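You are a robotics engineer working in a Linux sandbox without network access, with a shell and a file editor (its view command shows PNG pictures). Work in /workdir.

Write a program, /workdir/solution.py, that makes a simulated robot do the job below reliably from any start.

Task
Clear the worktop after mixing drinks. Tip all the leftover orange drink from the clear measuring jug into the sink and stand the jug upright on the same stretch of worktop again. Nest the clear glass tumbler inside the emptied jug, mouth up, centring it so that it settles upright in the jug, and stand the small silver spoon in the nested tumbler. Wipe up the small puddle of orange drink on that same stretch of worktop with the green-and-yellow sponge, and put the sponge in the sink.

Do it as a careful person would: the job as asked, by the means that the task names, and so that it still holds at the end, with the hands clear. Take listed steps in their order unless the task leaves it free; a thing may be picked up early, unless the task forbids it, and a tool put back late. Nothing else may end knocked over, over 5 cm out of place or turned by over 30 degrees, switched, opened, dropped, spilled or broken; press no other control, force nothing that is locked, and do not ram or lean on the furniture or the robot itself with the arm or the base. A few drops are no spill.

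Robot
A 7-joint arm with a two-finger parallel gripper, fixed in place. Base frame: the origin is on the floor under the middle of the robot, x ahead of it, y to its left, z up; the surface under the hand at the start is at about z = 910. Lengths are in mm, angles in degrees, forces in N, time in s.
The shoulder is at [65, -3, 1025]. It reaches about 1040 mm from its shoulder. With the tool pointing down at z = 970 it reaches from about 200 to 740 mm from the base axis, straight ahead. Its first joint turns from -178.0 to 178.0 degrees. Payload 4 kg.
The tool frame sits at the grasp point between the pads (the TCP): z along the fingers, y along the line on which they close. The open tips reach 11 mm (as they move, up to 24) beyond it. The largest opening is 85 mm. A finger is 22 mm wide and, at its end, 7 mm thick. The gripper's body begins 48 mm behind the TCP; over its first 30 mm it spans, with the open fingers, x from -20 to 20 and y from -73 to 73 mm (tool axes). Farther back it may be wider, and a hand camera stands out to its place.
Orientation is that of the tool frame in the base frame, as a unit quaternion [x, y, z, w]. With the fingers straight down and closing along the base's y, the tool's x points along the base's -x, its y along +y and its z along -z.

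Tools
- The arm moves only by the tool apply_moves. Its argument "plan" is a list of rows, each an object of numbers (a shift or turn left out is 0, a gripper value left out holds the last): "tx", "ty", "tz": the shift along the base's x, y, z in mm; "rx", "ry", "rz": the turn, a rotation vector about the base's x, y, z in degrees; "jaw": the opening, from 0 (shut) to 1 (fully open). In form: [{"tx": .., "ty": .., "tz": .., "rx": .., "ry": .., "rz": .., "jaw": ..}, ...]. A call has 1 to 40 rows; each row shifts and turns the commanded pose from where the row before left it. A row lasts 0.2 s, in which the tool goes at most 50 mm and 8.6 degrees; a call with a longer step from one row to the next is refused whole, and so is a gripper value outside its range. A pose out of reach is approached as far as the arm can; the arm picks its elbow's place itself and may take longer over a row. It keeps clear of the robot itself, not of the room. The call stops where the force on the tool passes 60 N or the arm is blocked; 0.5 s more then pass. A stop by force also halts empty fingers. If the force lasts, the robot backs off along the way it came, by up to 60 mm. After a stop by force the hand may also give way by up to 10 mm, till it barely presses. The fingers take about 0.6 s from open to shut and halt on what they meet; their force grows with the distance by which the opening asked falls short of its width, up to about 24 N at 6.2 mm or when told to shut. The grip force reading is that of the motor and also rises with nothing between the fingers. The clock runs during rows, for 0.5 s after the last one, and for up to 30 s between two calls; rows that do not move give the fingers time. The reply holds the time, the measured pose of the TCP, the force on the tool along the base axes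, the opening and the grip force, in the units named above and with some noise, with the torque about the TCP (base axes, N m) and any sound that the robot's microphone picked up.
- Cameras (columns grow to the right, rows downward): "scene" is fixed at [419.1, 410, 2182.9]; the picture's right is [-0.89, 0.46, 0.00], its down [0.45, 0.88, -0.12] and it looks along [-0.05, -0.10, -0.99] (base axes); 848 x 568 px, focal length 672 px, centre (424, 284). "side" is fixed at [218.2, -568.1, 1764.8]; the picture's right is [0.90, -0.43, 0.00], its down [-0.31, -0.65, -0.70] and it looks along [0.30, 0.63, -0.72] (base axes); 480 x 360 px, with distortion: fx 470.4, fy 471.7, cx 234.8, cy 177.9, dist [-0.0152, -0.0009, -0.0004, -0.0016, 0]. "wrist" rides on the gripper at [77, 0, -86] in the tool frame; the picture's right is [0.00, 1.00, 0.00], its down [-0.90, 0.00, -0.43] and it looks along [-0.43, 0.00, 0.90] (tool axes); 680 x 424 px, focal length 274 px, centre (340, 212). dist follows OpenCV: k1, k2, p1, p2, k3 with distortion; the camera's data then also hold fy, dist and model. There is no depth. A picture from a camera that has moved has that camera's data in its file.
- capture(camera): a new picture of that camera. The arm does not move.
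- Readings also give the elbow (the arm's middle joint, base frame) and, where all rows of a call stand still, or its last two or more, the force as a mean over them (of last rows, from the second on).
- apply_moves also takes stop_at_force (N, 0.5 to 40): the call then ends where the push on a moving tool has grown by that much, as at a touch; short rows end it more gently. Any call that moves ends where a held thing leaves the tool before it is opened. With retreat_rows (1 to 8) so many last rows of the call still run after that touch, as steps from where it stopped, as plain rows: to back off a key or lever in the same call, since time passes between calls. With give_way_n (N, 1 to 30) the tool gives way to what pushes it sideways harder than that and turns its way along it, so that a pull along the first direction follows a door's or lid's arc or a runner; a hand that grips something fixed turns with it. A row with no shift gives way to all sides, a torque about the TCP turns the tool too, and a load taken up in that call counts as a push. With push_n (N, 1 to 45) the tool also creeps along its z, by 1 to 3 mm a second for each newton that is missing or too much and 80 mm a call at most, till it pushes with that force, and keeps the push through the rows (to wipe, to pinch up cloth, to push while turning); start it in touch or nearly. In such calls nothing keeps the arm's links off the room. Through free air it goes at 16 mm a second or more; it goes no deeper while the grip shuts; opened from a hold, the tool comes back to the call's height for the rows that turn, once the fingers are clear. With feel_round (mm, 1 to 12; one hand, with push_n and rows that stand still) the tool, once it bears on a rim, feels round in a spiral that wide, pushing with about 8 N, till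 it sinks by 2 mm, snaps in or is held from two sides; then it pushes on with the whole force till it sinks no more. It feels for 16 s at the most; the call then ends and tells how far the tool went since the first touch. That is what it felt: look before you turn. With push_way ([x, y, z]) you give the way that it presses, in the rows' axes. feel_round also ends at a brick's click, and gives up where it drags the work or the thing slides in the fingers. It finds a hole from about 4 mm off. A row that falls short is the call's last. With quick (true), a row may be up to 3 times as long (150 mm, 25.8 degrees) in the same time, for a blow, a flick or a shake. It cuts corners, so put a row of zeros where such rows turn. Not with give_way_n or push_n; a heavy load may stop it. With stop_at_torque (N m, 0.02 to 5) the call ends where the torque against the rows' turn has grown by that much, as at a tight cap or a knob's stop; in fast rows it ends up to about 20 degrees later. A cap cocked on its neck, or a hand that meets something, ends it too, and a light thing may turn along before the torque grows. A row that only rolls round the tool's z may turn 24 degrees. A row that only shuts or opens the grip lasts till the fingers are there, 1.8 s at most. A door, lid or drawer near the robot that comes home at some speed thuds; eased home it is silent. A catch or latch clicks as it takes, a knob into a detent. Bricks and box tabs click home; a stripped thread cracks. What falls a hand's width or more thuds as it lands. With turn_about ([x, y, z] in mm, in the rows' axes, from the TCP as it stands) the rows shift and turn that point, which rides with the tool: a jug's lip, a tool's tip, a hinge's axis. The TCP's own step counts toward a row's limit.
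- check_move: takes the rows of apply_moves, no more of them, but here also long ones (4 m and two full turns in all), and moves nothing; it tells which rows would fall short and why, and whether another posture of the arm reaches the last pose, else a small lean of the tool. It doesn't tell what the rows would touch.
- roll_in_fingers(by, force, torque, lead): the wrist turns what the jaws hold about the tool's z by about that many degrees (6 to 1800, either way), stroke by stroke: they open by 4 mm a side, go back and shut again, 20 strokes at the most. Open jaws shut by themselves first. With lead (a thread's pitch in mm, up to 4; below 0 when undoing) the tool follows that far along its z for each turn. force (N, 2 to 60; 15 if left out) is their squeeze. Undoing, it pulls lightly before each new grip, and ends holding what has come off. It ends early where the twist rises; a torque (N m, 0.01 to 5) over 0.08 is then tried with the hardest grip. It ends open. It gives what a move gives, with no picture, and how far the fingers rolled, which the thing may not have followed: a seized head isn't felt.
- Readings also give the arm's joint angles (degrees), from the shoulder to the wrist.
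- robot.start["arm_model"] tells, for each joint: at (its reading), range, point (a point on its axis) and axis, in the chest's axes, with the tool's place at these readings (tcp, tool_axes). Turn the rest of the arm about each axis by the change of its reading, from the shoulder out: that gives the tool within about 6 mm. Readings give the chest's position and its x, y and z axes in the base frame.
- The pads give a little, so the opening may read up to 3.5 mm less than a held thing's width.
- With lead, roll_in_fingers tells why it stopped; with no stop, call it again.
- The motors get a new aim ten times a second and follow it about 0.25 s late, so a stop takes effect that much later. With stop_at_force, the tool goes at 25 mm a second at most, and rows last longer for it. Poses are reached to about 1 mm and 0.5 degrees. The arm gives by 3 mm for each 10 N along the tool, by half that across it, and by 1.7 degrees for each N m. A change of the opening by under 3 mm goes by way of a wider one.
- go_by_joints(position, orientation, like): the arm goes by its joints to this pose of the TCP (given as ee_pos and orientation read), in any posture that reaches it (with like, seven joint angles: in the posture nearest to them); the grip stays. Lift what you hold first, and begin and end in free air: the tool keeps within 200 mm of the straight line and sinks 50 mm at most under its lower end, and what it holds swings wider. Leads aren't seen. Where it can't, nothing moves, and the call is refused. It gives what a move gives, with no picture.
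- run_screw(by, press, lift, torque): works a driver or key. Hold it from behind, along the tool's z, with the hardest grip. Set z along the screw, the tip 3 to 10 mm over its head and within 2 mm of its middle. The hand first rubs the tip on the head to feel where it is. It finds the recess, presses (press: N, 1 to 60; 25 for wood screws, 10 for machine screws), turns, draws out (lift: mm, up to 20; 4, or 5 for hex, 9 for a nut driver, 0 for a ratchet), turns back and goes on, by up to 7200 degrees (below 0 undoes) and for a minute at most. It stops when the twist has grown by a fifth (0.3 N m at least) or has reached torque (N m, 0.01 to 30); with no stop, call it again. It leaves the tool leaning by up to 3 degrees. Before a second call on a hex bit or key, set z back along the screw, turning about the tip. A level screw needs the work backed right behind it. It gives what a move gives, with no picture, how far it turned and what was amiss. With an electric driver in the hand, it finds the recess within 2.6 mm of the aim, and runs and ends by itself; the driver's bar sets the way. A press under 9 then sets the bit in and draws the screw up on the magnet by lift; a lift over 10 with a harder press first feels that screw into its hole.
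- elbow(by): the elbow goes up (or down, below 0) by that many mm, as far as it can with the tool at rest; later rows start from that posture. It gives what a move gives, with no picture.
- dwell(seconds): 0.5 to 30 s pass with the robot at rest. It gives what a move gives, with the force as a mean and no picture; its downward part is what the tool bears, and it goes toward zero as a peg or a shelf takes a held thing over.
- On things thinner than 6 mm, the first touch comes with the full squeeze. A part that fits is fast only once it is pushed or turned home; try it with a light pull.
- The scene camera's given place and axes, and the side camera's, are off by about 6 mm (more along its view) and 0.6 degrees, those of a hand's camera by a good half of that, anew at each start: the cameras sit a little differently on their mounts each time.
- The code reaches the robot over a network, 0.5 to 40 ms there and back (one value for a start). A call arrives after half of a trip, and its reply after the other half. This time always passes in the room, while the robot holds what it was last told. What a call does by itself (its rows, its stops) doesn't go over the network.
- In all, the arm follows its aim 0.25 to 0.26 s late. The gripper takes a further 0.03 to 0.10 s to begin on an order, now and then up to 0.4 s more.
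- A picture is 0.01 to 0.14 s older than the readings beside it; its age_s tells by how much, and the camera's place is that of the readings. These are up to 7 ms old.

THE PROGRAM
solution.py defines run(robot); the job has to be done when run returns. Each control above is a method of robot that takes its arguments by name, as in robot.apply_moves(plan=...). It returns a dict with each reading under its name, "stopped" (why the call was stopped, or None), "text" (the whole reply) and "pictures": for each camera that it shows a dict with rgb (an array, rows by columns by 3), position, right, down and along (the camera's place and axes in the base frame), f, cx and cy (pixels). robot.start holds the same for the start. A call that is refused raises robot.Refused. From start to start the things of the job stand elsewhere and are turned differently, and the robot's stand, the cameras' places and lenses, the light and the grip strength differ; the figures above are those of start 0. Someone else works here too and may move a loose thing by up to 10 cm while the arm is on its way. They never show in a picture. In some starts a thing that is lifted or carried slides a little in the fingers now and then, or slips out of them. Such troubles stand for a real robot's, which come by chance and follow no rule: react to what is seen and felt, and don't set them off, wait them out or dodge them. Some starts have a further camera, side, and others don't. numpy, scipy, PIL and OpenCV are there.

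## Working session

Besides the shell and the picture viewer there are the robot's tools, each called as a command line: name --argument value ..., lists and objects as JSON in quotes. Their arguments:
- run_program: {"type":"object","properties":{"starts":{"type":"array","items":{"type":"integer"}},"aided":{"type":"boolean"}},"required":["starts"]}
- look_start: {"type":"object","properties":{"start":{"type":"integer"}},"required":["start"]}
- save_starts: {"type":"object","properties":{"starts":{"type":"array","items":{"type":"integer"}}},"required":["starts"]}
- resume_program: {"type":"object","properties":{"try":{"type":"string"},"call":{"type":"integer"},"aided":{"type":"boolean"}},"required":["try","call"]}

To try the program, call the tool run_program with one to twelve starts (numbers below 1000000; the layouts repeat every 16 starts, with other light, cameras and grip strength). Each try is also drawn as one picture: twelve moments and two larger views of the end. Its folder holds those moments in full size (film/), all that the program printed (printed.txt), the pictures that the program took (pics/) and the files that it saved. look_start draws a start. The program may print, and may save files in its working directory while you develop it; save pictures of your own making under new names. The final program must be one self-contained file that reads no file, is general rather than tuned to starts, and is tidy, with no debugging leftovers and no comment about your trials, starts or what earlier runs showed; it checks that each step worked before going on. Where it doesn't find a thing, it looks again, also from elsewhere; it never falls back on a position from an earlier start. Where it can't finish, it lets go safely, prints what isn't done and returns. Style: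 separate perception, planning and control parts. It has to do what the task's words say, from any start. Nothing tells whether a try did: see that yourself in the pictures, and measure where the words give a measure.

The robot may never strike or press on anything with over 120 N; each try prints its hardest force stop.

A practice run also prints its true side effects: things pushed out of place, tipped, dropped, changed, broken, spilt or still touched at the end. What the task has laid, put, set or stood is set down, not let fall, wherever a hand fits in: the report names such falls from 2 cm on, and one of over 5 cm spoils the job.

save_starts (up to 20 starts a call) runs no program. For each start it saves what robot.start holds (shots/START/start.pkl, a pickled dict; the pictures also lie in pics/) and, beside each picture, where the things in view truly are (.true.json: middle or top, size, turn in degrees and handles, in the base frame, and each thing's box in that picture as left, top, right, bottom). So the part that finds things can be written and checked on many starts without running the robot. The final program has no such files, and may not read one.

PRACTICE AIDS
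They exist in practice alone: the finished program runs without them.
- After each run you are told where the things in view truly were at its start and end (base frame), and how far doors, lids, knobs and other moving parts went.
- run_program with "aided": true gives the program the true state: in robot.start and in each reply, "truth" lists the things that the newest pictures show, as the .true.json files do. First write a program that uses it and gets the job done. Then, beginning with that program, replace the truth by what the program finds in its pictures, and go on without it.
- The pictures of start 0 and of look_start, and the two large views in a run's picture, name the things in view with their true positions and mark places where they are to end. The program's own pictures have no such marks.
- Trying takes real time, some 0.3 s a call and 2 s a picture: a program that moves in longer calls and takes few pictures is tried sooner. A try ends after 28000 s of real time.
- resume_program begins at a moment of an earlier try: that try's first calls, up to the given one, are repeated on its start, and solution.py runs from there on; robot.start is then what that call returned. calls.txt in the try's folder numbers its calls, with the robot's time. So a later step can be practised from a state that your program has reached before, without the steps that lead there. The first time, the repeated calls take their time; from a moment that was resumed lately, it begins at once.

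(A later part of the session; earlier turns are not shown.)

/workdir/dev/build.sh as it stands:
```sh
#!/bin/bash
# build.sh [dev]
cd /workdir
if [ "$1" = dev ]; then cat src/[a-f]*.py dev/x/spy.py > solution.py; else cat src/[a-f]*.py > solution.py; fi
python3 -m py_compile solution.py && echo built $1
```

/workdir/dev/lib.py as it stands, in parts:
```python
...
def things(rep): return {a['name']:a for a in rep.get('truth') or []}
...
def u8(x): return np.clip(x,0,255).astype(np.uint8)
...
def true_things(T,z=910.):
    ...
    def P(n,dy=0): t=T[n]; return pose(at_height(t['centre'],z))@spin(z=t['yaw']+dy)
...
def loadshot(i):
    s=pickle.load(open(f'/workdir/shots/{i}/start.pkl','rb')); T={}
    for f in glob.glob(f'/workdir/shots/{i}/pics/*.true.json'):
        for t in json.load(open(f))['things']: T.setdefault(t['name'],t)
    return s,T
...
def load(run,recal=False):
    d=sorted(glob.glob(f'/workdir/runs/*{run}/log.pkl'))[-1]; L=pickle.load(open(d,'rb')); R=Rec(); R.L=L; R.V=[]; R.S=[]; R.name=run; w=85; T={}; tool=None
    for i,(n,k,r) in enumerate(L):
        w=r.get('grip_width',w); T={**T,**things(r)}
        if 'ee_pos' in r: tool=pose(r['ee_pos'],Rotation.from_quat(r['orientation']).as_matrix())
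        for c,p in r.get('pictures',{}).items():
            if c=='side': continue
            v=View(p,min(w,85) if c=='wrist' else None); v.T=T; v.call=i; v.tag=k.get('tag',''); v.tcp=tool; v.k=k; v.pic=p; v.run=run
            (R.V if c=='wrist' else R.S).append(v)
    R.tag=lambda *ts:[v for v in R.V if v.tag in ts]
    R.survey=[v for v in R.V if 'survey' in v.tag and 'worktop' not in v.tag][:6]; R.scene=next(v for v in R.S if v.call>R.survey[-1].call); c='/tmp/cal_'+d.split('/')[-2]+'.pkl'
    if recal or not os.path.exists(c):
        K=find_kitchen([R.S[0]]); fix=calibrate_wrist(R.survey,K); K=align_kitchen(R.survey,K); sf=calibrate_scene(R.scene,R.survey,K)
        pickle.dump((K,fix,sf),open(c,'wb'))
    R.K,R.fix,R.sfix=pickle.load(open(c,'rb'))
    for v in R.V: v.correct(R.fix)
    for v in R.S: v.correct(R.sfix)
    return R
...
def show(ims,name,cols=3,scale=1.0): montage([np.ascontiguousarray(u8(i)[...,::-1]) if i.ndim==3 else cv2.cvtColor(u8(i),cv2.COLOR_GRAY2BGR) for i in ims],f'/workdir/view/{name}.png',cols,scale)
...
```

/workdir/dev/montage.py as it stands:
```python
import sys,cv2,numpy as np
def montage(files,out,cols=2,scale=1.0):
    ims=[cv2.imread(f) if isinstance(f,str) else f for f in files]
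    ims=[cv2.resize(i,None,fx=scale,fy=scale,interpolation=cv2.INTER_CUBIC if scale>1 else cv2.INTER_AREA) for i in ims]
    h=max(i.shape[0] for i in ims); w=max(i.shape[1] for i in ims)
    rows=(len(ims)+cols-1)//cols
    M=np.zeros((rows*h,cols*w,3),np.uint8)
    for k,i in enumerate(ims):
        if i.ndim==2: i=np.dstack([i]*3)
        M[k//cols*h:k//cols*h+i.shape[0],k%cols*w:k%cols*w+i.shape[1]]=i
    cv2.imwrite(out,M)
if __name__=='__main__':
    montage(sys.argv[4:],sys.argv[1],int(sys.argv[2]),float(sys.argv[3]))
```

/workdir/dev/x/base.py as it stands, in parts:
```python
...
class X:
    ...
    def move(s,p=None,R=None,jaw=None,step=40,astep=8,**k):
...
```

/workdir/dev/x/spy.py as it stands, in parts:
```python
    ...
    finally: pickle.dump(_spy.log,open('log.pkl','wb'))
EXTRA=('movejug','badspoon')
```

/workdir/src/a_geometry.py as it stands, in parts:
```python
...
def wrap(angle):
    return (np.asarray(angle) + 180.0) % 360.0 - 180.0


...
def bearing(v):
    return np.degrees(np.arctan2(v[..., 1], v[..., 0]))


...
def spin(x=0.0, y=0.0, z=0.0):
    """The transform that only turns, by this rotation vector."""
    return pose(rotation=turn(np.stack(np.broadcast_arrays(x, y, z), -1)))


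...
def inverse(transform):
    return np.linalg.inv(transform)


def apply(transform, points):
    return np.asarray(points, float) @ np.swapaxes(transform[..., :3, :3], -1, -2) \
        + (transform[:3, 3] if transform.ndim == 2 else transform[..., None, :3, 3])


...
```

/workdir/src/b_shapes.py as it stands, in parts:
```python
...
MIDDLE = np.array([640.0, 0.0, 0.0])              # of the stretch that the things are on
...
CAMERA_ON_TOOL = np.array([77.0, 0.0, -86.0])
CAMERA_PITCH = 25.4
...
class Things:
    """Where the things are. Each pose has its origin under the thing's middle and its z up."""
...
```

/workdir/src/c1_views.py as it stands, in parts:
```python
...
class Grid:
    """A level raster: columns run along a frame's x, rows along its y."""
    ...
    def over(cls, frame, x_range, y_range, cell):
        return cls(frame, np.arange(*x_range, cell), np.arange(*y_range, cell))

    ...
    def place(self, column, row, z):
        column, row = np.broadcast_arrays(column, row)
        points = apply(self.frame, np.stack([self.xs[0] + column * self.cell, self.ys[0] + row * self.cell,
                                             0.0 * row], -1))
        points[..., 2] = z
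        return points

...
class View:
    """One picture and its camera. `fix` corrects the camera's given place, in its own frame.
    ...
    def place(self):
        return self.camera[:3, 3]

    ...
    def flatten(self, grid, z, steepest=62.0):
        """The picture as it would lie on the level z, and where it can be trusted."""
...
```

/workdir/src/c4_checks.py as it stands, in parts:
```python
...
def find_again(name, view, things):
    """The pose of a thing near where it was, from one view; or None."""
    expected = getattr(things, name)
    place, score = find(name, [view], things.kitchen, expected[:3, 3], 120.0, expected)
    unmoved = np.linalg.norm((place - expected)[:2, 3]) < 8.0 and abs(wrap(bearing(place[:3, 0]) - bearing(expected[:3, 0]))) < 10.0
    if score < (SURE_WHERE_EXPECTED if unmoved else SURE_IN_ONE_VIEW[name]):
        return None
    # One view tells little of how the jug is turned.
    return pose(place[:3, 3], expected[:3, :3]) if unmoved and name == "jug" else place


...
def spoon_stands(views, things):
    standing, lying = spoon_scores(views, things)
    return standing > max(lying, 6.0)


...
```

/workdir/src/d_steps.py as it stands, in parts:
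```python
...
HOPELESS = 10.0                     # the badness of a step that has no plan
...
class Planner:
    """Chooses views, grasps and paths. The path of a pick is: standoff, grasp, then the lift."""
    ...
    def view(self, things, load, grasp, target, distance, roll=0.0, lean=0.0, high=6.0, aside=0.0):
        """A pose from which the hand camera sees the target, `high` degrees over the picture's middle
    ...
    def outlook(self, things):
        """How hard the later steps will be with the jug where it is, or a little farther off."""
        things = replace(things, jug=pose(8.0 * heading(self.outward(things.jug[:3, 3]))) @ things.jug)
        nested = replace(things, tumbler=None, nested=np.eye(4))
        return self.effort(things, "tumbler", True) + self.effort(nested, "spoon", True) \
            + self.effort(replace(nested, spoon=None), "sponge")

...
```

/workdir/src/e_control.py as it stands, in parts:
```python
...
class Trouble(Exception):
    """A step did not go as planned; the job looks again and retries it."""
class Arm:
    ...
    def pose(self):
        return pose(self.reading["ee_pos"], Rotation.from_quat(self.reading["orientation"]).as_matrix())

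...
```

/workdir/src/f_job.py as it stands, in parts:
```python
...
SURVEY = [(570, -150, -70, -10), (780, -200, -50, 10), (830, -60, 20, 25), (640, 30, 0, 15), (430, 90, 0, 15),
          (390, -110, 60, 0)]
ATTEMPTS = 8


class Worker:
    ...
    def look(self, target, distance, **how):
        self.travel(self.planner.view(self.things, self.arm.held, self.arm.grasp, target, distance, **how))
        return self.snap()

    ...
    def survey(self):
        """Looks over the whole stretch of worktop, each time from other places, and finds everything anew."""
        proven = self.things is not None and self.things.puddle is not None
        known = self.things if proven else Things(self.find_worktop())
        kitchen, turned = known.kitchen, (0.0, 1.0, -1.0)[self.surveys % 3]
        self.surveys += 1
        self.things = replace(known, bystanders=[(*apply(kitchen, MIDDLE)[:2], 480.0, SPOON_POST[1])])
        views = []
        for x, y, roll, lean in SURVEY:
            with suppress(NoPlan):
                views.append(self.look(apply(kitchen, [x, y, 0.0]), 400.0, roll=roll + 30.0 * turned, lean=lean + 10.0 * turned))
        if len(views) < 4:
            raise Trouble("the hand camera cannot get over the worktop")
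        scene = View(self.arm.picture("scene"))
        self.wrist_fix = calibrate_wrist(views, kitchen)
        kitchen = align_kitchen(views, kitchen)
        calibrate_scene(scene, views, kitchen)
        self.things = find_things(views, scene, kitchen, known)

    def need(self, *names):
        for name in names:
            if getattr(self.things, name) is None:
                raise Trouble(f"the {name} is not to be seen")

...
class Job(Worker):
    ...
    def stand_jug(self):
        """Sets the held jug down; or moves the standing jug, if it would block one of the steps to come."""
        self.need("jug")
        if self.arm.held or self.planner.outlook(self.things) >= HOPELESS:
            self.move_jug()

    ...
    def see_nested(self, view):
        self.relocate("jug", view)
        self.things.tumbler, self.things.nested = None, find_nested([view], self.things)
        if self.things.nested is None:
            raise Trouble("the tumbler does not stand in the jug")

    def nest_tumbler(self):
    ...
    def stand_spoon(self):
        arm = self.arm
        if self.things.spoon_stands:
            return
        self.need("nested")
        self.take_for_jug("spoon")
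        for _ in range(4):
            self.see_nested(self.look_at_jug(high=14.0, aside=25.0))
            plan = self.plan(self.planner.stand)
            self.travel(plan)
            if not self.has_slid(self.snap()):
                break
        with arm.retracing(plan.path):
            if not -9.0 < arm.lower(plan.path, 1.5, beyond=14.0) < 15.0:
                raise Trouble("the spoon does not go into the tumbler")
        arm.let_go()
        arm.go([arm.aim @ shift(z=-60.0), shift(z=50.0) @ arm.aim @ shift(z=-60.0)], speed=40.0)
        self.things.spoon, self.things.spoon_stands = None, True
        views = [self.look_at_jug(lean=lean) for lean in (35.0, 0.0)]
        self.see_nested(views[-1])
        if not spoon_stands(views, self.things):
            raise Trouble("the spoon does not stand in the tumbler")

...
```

```bash
cd /workdir && timeout 100 python dev/digest.py 79 80 81 82 83 84; for n in 79 80 84; do echo "=== $n"; grep -A32 'wrong hold' runs/018_start$n/dev.txt | grep -v 'travel/swing' | cut -c1-230; done
```

```text
== 79
   92 !!! Trouble: the jug has moved
   122 !!! wrong hold by 24.0
   123 !!! Trouble: the spoon slipped out of the fingers
   141 !!! Trouble: the nested is not to be seen
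   233 !!! undone [] clock 514.0 real 1148
   jugn6 38 28 16 25 | tumblern6 31 22 29 19 24 33 | spoonn6 32 26 35 24 | spongen6 33 29 31 31 | jugn1 16 15 16 12 16!(1,1,11°) 12 16!(-4,-0,-10°) 14!(-5,-0,-12°) | Hjug 13/13 14/18 11/16 10/16 | drink_left -0.004 | tumblern1 16 12 16 15 14 16 21 21 | Htumbler 13/4 12/4 22/8 20/10 | spoonn1 19 18 18 15 | Hspoon 6/1 6/4 5/10 | spoon_scores 13.8,9.0 | spongen1 14 13 18 | puddle_left 0.068
== 80
   81 MOVED tumbler [656.0, -26.0, 1004.0] -> [581.0, 134.0, 998.0] yaw 129.0 145.0 tilt 1
   83 MOVED tumbler [581.0, 134.0, 998.0] -> [581.0, 134.0, 971.0] yaw 145.0 145.0 tilt 1
   103 !!! wrong hold by -24.0
   104 !!! Trouble: the spoon slipped out of the fingers
   194 !!! undone [] clock 424.8 real 1059
   jugn6 41 37 | tumblern6 29 28 32 | spoonn6 44 26 | spongen6 27 33 | jugn1 15 13 17 15 18 16 13 16 19 17 | Hjug 17/6 17/12 11/32 14/11 10/9 6/138 | drink_left -0.006 | tumblern1 14 10 17 21 19 | Htumbler 18/3 23/11 | spoonn1 19 18 17 16 | Hspoon 6/7 6/5 5/8 | spoon_scores 11.4,7.1 | spongen1 15 15 18 | puddle_left 0.073
== 81
   84 MOVED tumbler [527.0, 119.0, 1000.0] -> [527.0, 119.0, 971.0] yaw 116.0 116.0 tilt 1
   107 !!! wrong hold by 24.0
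   108 !!! Trouble: the spoon slipped out of the fingers
   149 MOVED spoon [545.0, 116.0, 1013.0] -> [550.0, 112.0, 1009.0] yaw 127.0 130.0 tilt 91
   197 !!! undone [] clock 427.3 real 1053
   jugn6 39 29 | tumblern6 31 26 29 | spoonn6 46 35 | spongen6 29 29 | jugn1 16 16 15 15 17 13 13 14 19 17 | Hjug 16/10 17/10 12/15 15/9 11/8 11/10 | drink_left 0.010 | tumblern1 13 12 20 22 20 | Htumbler 17/5 20/11 | spoonn1 20 19 18 16 | Hspoon 8/8 4/6 2/17 | spoon_scores 12.6,5.9 | spongen1 14 14 18 | puddle_left 0.067
== 82
   81 MOVED tumbler [520.0, 56.0, 1004.0] -> [551.0, 112.0, 1001.0] yaw 165.0 141.0 tilt 0
   83 MOVED tumbler [551.0, 112.0, 1001.0] -> [552.0, 112.0, 972.0] yaw 141.0 141.0 tilt 1
   104 !!! wrong hold by 16.0
   105 !!! Trouble: the spoon slipped out of the fingers
   150 MOVED spoon [552.0, 128.0, 1013.0] -> [555.0, 134.0, 1008.0] yaw -126.0 -122.0 tilt 93
   196 !!! undone [] clock 441.7 real 1078
   jugn6 33 34 | tumblern6 32 30 38 | spoonn6 41 25 | spongen6 31 31 | jugn1 14 14 15 14 12 11 9 13 19 16 | Hjug 15/11 15/12 10/14 13/8 10/6 11/6 | drink_left 0.054 | tumblern1 16 10 20 22 21 | Htumbler 20/5 23/8 | spoonn1 15 14 17 15 | Hspoon 4/18 3/8 3/5 | spoon_scores 8.8,4.4 | spongen1 14 13 18 | puddle_left 0.060
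== 83
   78 MOVED tumbler [354.0, -415.0, 1003.0] -> [377.0, -376.0, 998.0] yaw -157.0 -153.0 tilt 0
   80 MOVED tumbler [377.0, -376.0, 998.0] -> [376.0, -378.0, 970.0] yaw -153.0 -153.0 tilt 0
   101 !!! wrong hold by -24.0
   102 !!! Trouble: the spoon slipped out of the fingers
   129 !!! Trouble: the spoon is not where it was
   151 !!! Trouble: the spoon is not where it was
   237 !!! undone [] clock 532.9 real 1225
   jugn6 39 30 28!(-2,-2,-9°) 25 | tumblern6 26 27 28 23 34 21 31 | spoonn6 33 29 34 31 | spongen6 25!(-3,-2,14°) 27 18 23!(-3,-2,13°) | jugn1 14 14 13!(-2,4,14°) 12 17 11 11 11 18 14 | Hjug 11/13 10/16 7/18 9/15 7/10 8/14 | drink_left 0.040 | tumblern1 16 19 19 22 20 | Htumbler 22/6 24/6 | spoonn1 18 17 15 12!(5,-3,3°) 16 11!(6,-5,3°) 16 11 | Hspoon 8/2 6/8 2/12 | spoon_scores 11.9,8.8 | spongen1 14 14 17 | puddle_left 0.092
== 84
   83 MOVED tumbler [634.0, -167.0, 1004.0] -> [569.0, -211.0, 1024.0] yaw 133.0 128.0 tilt 0
   85 MOVED tumbler [569.0, -211.0, 1024.0] -> [570.0, -211.0, 996.0] yaw 128.0 128.0 tilt 0
   86 MOVED tumbler [570.0, -211.0, 996.0] -> [570.0, -211.0, 960.0] yaw 128.0 128.0 tilt 0
   100 MOVED spoon [391.0, -611.0, 919.0] -> [316.0, -616.0, 919.0] yaw 82.0 82.0 tilt 17
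   103 !!! Trouble: the spoon is not where it was
   158 !!! wrong hold by 24.0
   159 !!! Trouble: the spoon slipped out of the fingers
   177 !!! Trouble: the spoon is not to be seen
   194 !!! Trouble: the spoon is not to be seen
   248 !!! undone [] clock 575.5 real 1253
   jugn6 33 32 22 27 33 | tumblern6 35 25 35 27 27 27 32 24 34 | spoonn6 44 27 13!(133,-214,13°) 14!(402,-179,9°) 16!(567,-245,23°) | spongen6 31 24 30 28 25 | jugn1 12 12 16 15 16 15 10 17 | Hjug 14/17 14/14 10/15 17/7 7/27 6/136 | drink_left 0.048 | tumblern1 15 17 19 | Htumbler 23/4 26/4 | spoonn1 21 13!(-2,-3,1°) 19 17 19 16 15 | Hspoon 8/10 7/9 6/9 | spoon_scores 3.1,3.6 4.8,6.5 7.9,5.2 | spongen1 13 13 17 | puddle_left 0.069
=== 79
!!! wrong hold by 24.0
123 stand_spoon/stand_spoon/take_for_jug/stand_jug/move_jug/pick_up/set_fingers 271.0 [309.9, -466.7, 1005.7] F [0.4, 0.3, -0.8] w 33.5 0.0 q [-65, 39, -1, 59, -4, 91, 151] 
!!! Trouble: the spoon slipped out of the fingers
124 clear_hand/rise/go 273.5 [281.9, -414.5, 1139.8] F [-0.6, -0.8, -0.6] w 33.5 0.1 q [-66, 29, -2, 51, -4, 108, 149] 
129 survey/look/snap wrist
131 survey/look/snap wrist
133 survey/look/snap wrist
135 survey/look/snap wrist
137 survey/look/snap wrist
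140 survey/look/snap wrist
141 survey scene
   # calibrate_wrist (array([ 1.1,  3.8, -2.3]), array([-0.3,  0.1, -0.2])) t2.5
   # find jug n6 score 16.5 at [ 622.2 -149. ] err [-1.7  0.3  0.5] yaw 1 t4.5
   # find tumbler n6 score 18.8 at [ 622.2 -147.7] err [-0.8 -0.7 -4. ] yaw -16 t0.9
   # find spoon n6 score 34.6 at [ 316.2 -428.2] err [-2.8 -1.2  0. ] yaw 0 t5.7
   # find sponge n6 score 31.4 at [ 556.8 -321.5] err [-1.2 -0.5 -0.5] yaw -46 t1.7
   # find_bystanders (24, np.float64(166.0)) t1.2
!!! Trouble: the nested is not to be seen
142 clear_hand/rise/go 319.7 [484.5, -215.7, 1205.1] F [1.2, -0.6, 0.0] w 33.5 0.0 q [-34, 20, 0, 54, -11, 101, 36] 
145 survey/look/snap wrist
=== 80
!!! wrong hold by -24.0
104 stand_spoon/stand_spoon/take_for_jug/stand_jug/move_jug/pick_up/set_fingers 230.4 [471.8, -3.0, 1004.3] F [-0.9, 0.8, 0.5] w 34.0 0.0 q [6, 12, 0, 101, 9, 61, -60] 
!!! Trouble: the spoon slipped out of the fingers
105 clear_hand/rise/go 232.9 [470.3, -2.7, 1139.5] F [0.1, 0.1, 0.3] w 34.0 0.2 q [6, 9, 1, 81, 8, 85, -56] 
107 survey/look/snap wrist
109 survey/look/snap wrist
113 survey/look/snap wrist
115 survey/look/snap wrist
117 survey/look/snap wrist
119 survey/look/snap wrist
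120 survey scene
   # calibrate_wrist (array([-0.7, -2.4,  9.1]), array([-0.2,  0. ,  0.1])) t2.7
   # find jug n6 score 37.2 at [583.1 134.1] err [0.6 1.3 0.5] yaw 0 t5.3
   # find tumbler n6 score 28.2 at [583.3 135.5] err [ 1.3  1.5 -4. ] yaw 34 t1.1
   # find spoon n6 score 26.5 at [484.2 -40.7] err [0.2 2.3 0. ] yaw 0 t6.7
   # find sponge n6 score 32.7 at [522.2 322.4] err [ 1.2  0.4 -0.5] yaw -82 t2.2
   # find tumbler n6 score 32.3 at [582.8 134.7] err [0.8 0.7 0. ] yaw 34 t0.1
   # find_bystanders (31, np.float64(166.0)) t1.3
121 stand_spoon/stand_spoon/take_for_jug/take/pick_up/set_fingers 276.8 [421.5, 179.2, 1198.5] F [0.0, -1.0, -1.2] w 29.9 0.1 q [8, 10, -2, 72, -22, 96, 112] 
122 stand_spoon/stand_spoon/take_for_jug/take/pick_up/set_fingers/rest 277.8 [421.4, 179.1, 1198.5] F [-1.1, -0.3, 0.6] w 29.9 0.1 q [8, 9, -2, 72, -22, 96, 112] 
127 stand_spoon/stand_spoon/take_for_jug/take/pick_up/aimed/snap wrist
=== 84
!!! wrong hold by 24.0
159 stand_spoon/stand_spoon/take_for_jug/stand_jug/move_jug/pick_up/set_fingers 356.8 [275.0, -216.3, 1005.5] F [0.4, 0.6, 0.6] w 34.2 0.0 q [-51, 7, 2, 108, -8, 72, 137] 
!!! Trouble: the spoon slipped out of the fingers
160 clear_hand/rise/go 359.4 [275.1, -216.0, 1139.5] F [-0.1, -1.2, 1.1] w 34.2 0.1 q [-50, 3, 3, 87, -8, 97, 133] 
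165 survey/look/snap wrist
167 survey/look/snap wrist
169 survey/look/snap wrist
171 survey/look/snap wrist
173 survey/look/snap wrist
176 survey/look/snap wrist
177 survey scene
   # calibrate_wrist (array([0.4, 0.7, 7.5]), array([ 0. ,  0.2, -0.4])) t2.5
   # find jug n6 score 22.1 at [ 567.  -209.5] err [-1.3 -0.3  0.5] yaw 2 t4.3
   # find tumbler n6 score 26.8 at [ 570.7 -211.1] err [-0.3 -0.1 -4. ] yaw 52 t0.8
   # find spoon n6 score 13.0 at [ 411.1 -394.5] err [ 133.1 -213.5    0. ] yaw 13 t5.0
   # find sponge n6 score 29.8 at [ 398.5 -349.3] err [-0.5 -2.3 -0.5] yaw 72 t1.9
   # find tumbler n6 score 27.4 at [ 570.  -211.3] err [-1.  -0.3  0. ] yaw 52 t0.1
   # spoon_scores 3.1,3.6 t3.0
   # find_bystanders (26, np.float64(186.0)) t1.0
!!! Trouble: the spoon is not to be seen
178 clear_hand/rise/go 407.0 [435.3, -216.0, 1205.6] F [-0.9, -0.3, -0.9] w 34.2 0.2 q [-39, 13, -2, 63, -10, 98, 37] 
```

```bash
cd /workdir && cat > dev/v10.py <<'EOF'
from lib import *
ims=[]
R=load('start84')
vs=[v for v in R.V if 165<=v.call<=176]
print(vs[-1].T['spoon'], apply(inverse(R.K),vs[-1].T['spoon']['centre']))
ims+=[v.rgb for v in vs]
R=load('start83')
vs=[v for v in R.V if 'aimed' in v.tag and 120<v.call<152]
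print(vs[-1].T['spoon'],[v.call for v in vs])
ims+=[v.rgb for v in vs[:3]]
show(ims,'a',3,0.9)
for n in (79,80,81,82):
    R=load('start%d'%n); print(n,[v.T['spoon'].get('tilt') for v in R.V if 'aimed' in v.tag and 'stand_spoon' in v.tag])
EOF
timeout 400 python dev/v10.py; grep -B8 -A6 'apart 13[68]' runs/018_start80/dev.txt runs/018_start84/dev.txt | cut -c1-250
```

```text
{'name': 'spoon', 'centre': [278.0, -181.0, 919.0], 'size': [189.0, 39.0, 18.0], 'yaw': 70.0, 'tilt': 14, 'foot_top_z': [905.0, 933.0], 'handles': [[269.0, -205.0, 919.0]]} [ 380.5 -263.1    9. ]
{'name': 'spoon', 'centre': [419.0, -654.0, 919.0], 'size': [189.0, 39.0, 18.0], 'yaw': -50.0, 'tilt': 14, 'foot_top_z': [905.0, 933.0], 'handles': [[402.0, -634.0, 919.0]]} [126, 128, 148, 150]
79 [0, 0, 0, 0, 0]
80 [0, 0, 0, 0, 4, 4]
81 [0, 0, 0, 0, 14, 14]
82 [0, 0, 0, 0, 14, 14]
runs/018_start80/dev.txt-80 stand_spoon/move_jug/pick_up/go 189.3 [615.6, -64.5, 1085.9] F [0.3, 0.6, -4.4] w 5.1 22.1 q [-8, 34, 2, 53, -4, 91, -38] 
runs/018_start80/dev.txt-81 stand_spoon/move_jug/pick_up/snap wrist
runs/018_start80/dev.txt-   HELD jug true centre in tool [ 10.5 -41.6  62.7] thought [ 10.1 -42.9  61.5] tilt 1 w 5.1
runs/018_start80/dev.txt-   # find_in_hand jug score 10.3 apart 9.0 centre [  6.6 -44.6  64.3] turn [-0.1 -0.9  0.7] t2.2
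runs/018_start80/dev.txt-   MOVED tumbler [656.0, -26.0, 1004.0] -> [581.0, 134.0, 998.0] yaw 129.0 145.0 tilt 1
runs/018_start80/dev.txt-82 stand_spoon/move_jug/put/go 194.7 [553.8, 85.4, 1080.2] F [-0.1, 0.4, -4.8] w 5.1 22.3 q [4, 25, -6, 69, 0, 84, -40] 
runs/018_start80/dev.txt-83 stand_spoon/move_jug/put/snap wrist
runs/018_start80/dev.txt-   HELD jug true centre in tool [ 10.6 -41.4  62. ] thought [ 10.1 -42.9  61.5] tilt 1 w 5.1
runs/018_start80/dev.txt:   # find_in_hand jug score 6.3 apart 138.4 centre [ 20.3 -43.5  59.6] turn [-0.6 30.  -1.2] t2.4
runs/018_start80/dev.txt-   MOVED tumbler [581.0, 134.0, 998.0] -> [581.0, 134.0, 971.0] yaw 145.0 145.0 tilt 1
runs/018_start80/dev.txt-84 stand_spoon/move_jug/put/lower/feel 198.9 [553.8, 85.3, 1053.2] F [1.6, -0.9, -4.2] w 5.1 22.2 q [4, 25, -6, 73, 0, 80, -40] 
runs/018_start80/dev.txt-   MOVED tumbler [581.0, 134.0, 971.0] -> [582.0, 134.0, 960.0] yaw 145.0 146.0 tilt 0
runs/018_start80/dev.txt-85 stand_spoon/move_jug/put/lower/feel 200.7 [554.3, 84.9, 1042.1] F [-0.1, 0.1, -2.4] w 5.1 22.0 q [4, 25, -6, 75, -1, 78, -40] stopped in row 7: the force on the tool changed by as much as was aske
runs/018_start80/dev.txt-86 stand_spoon/move_jug/put/let_go/set_fingers 202.1 [554.5, 85.0, 1042.6] F [0.7, -0.5, 0.4] w 33.8 0.0 q [4, 25, -6, 75, -1, 78, -40] 
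runs/018_start80/dev.txt-87 stand_spoon/move_jug/put/let_go/set_fingers/rest 203.1 [554.4, 85.0, 1042.3] F [0.2, -0.4, -0.3] w 33.8 0.1 q [4, 25, -6, 75, -1, 78, -40] 
```

View /workdir/view/a.png

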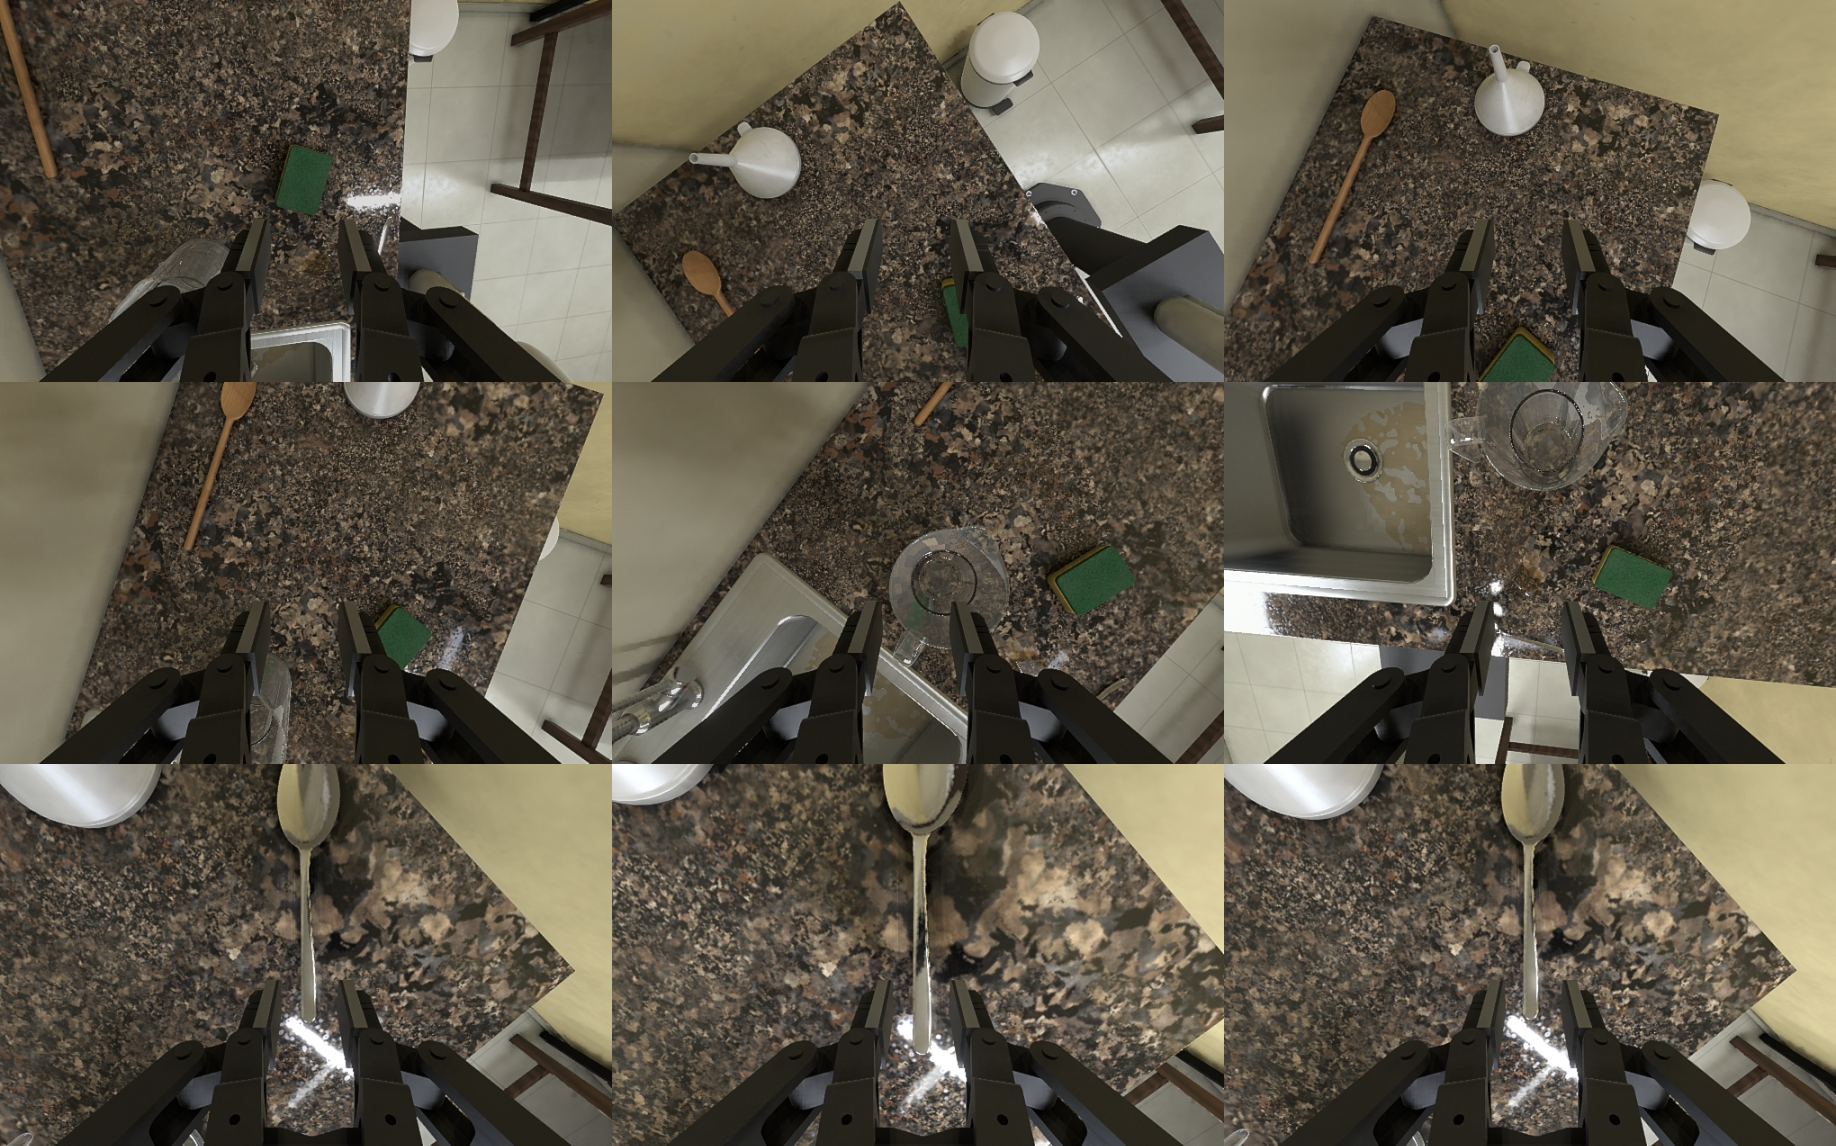

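```bash
cd /workdir && cat > /tmp/e2.py <<'EOF'
import sys; sys.path.insert(0,'dev'); from sub import sub
sub('c4_checks.py','''    return standing > max(lying, 6.0)''','''    return standing > max(lying, 4.3 * np.sqrt(len(views)))''')
sub('c4_checks.py','''    unmoved = np.linalg.norm((place - expected)[:2, 3]) < 8.0 and abs(wrap(bearing(place[:3, 0]) - bearing(expected[:3, 0]))) < 10.0
''','''    move = inverse(expected) @ place
    unmoved = np.hypot(*move[:2, 3]) < 12.0 and abs(bearing(move[:3, 0])) < 10.0
''')
sub('f_job.py','''        if self.arm.held or self.planner.outlook(self.things) >= HOPELESS:
''','''        if self.arm.held == "jug" or not self.arm.held and self.planner.outlook(self.things) >= HOPELESS:
''')
sub('f_job.py','''          (390, -110, 60, 0)]
''','''          (390, -110, 60, 0)]
# What is added to these, survey by survey.
SURVEY_CHANGES = [(0, 0, 0, 0), (-20, -70, 30, -10), (20, 20, -30, 10)]
''')
sub('f_job.py','''        kitchen, turned = known.kitchen, (0.0, 1.0, -1.0)[self.surveys % 3]
''','''        kitchen, change = known.kitchen, SURVEY_CHANGES[self.surveys % len(SURVEY_CHANGES)]
''')
sub('f_job.py','''        for x, y, roll, lean in SURVEY:
            with suppress(NoPlan):
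                views.append(self.look(apply(kitchen, [x, y, 0.0]), 400.0, roll=roll + 30.0 * turned, lean=lean + 10.0 * turned))
''','''        for x, y, roll, lean in np.add(SURVEY, change):
            with suppress(NoPlan):
                views.append(self.look(apply(kitchen, [x, y, 0.0]), 400.0, roll=roll, lean=lean))
''')
EOF
python /tmp/e2.py
cat > dev/cov.py <<'EOF'
from lib import *
def cover(i,change):
    s,T=loadshot(i); th=true_things(T); K=th.kitchen; P=Planner(s); th=Things(K,bystanders=[(*apply(K,MIDDLE)[:2],480.,190.)])
    grid=Grid.over(K,(270,1000),(-311,304),5.); n=0; pic=dict(s['pictures']['wrist']); k=0
    for x,y,roll,lean in np.add(SURVEY,change):
        try: p=P.view(th,None,np.eye(4),apply(K,[x,y,0.]),400.,roll=roll,lean=lean)
        except NoPlan: continue
        c=p.path[0]@pose(CAMERA_ON_TOOL)@spin(y=-CAMERA_PITCH)@spin(z=90.)
        pic.update(position=c[:3,3],right=c[:3,0],down=c[:3,1],along=c[:3,2]); v=View(pic,85.); n=n+v.flatten(grid,910.)[1].astype(int); k+=1
    return n,k
ims=[]
for i in (0,3,4,6):
    for ch in eval(sys.argv[1]):
        n,k=cover(i,ch); print(i,ch,k,(n<1).mean().round(3),(n<2).mean().round(3),(n<3).mean().round(3)); ims.append(cv2.resize(u8(n[::-1]*50),None,fx=2,fy=2,interpolation=0))
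show(ims,'a',len(eval(sys.argv[1])),1.0)
EOF
timeout 400 python dev/cov.py "SURVEY_CHANGES+[(-20,-110,30,-10),(-30,-130,0,0)]"
```

```text
0 (0, 0, 0, 0) 6 0.0 0.009 0.146
0 (-20, -70, 30, -10) 6 0.033 0.144 0.256
0 (20, 20, -30, 10) 6 0.013 0.06 0.254
0 (-20, -110, 30, -10) 6 0.066 0.201 0.294
0 (-30, -130, 0, 0) 6 0.032 0.122 0.227
3 (0, 0, 0, 0) 6 0.001 0.012 0.171
3 (-20, -70, 30, -10) 6 0.035 0.124 0.235
3 (20, 20, -30, 10) 6 0.007 0.08 0.224
3 (-20, -110, 30, -10) 6 0.069 0.183 0.242
3 (-30, -130, 0, 0) 6 0.064 0.157 0.224
4 (0, 0, 0, 0) 6 0.002 0.015 0.192
4 (-20, -70, 30, -10) 6 0.031 0.118 0.212
4 (20, 20, -30, 10) 6 0.002 0.078 0.204
4 (-20, -110, 30, -10) 6 0.073 0.176 0.234
4 (-30, -130, 0, 0) 6 0.021 0.057 0.329
6 (0, 0, 0, 0) 6 0.0 0.008 0.153
6 (-20, -70, 30, -10) 6 0.03 0.147 0.266
6 (20, 20, -30, 10) 6 0.007 0.055 0.238
6 (-20, -110, 30, -10) 6 0.064 0.204 0.299
6 (-30, -130, 0, 0) 6 0.035 0.077 0.182
```

View /workdir/view/a.png

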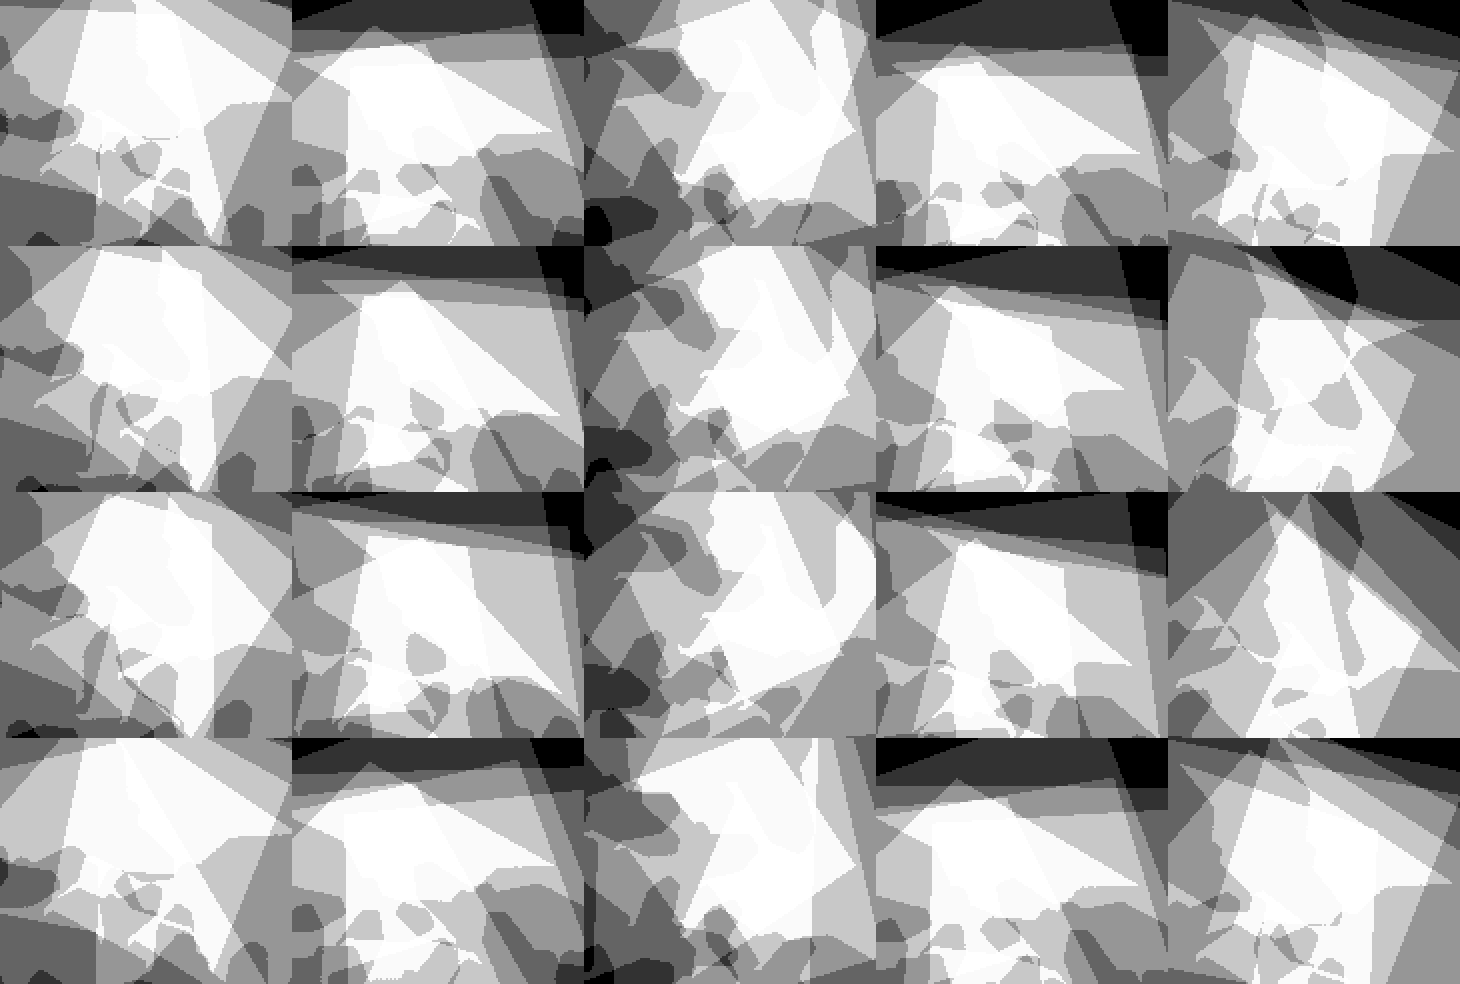

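```bash
cd /workdir && cat > /tmp/e3.py <<'EOF'
import sys; sys.path.insert(0,'dev'); from sub import sub
sub('f_job.py','''          (390, -110, 60, 0)]
# What is added to these, survey by survey.
SURVEY_CHANGES = [(0, 0, 0, 0), (-20, -70, 30, -10), (20, 20, -30, 10)]
''','''          (390, -110, 60, 0), (400, -260, 20, 0)]
# What is added to these, survey by survey.
SURVEY_CHANGES = [(0, 0, 0, 0), (0, 0, 30, 10), (0, -20, -30, -10)]
''')
EOF
python /tmp/e3.py; timeout 400 python dev/cov.py "SURVEY_CHANGES"
```

```text
0 (0, 0, 0, 0) 7 0.0 0.002 0.034
0 (0, 0, 30, 10) 7 0.0 0.014 0.04
0 (0, -20, -30, -10) 7 0.0 0.02 0.168
3 (0, 0, 0, 0) 7 0.0 0.002 0.052
3 (0, 0, 30, 10) 7 0.0 0.011 0.032
3 (0, -20, -30, -10) 7 0.0 0.007 0.202
4 (0, 0, 0, 0) 7 0.0 0.004 0.114
4 (0, 0, 30, 10) 7 0.0 0.006 0.027
4 (0, -20, -30, -10) 7 0.0 0.043 0.186
6 (0, 0, 0, 0) 7 0.0 0.001 0.036
6 (0, 0, 30, 10) 7 0.0 0.011 0.035
6 (0, -20, -30, -10) 7 0.0 0.027 0.19
```

```bash
cd /workdir && cat > /tmp/e4.py <<'EOF'
import sys; sys.path.insert(0,'dev'); from sub import sub
sub('f_job.py','''        self.need("nested")
''','''        if self.things.nested is None:
            raise Trouble("the tumbler is not to be seen in the jug")
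''')
EOF
python /tmp/e4.py; sed -i "s/EXTRA=('movejug','badspoon')/EXTRA=('badspoon',)/" dev/x/spy.py; sed -i "s/\[:6\]; R.scene/[:7]; R.survey=[v for v in R.survey if v.call<R.survey[0].call+40]; R.scene/" dev/lib.py; dev/build.sh dev
```

```text
built dev
```

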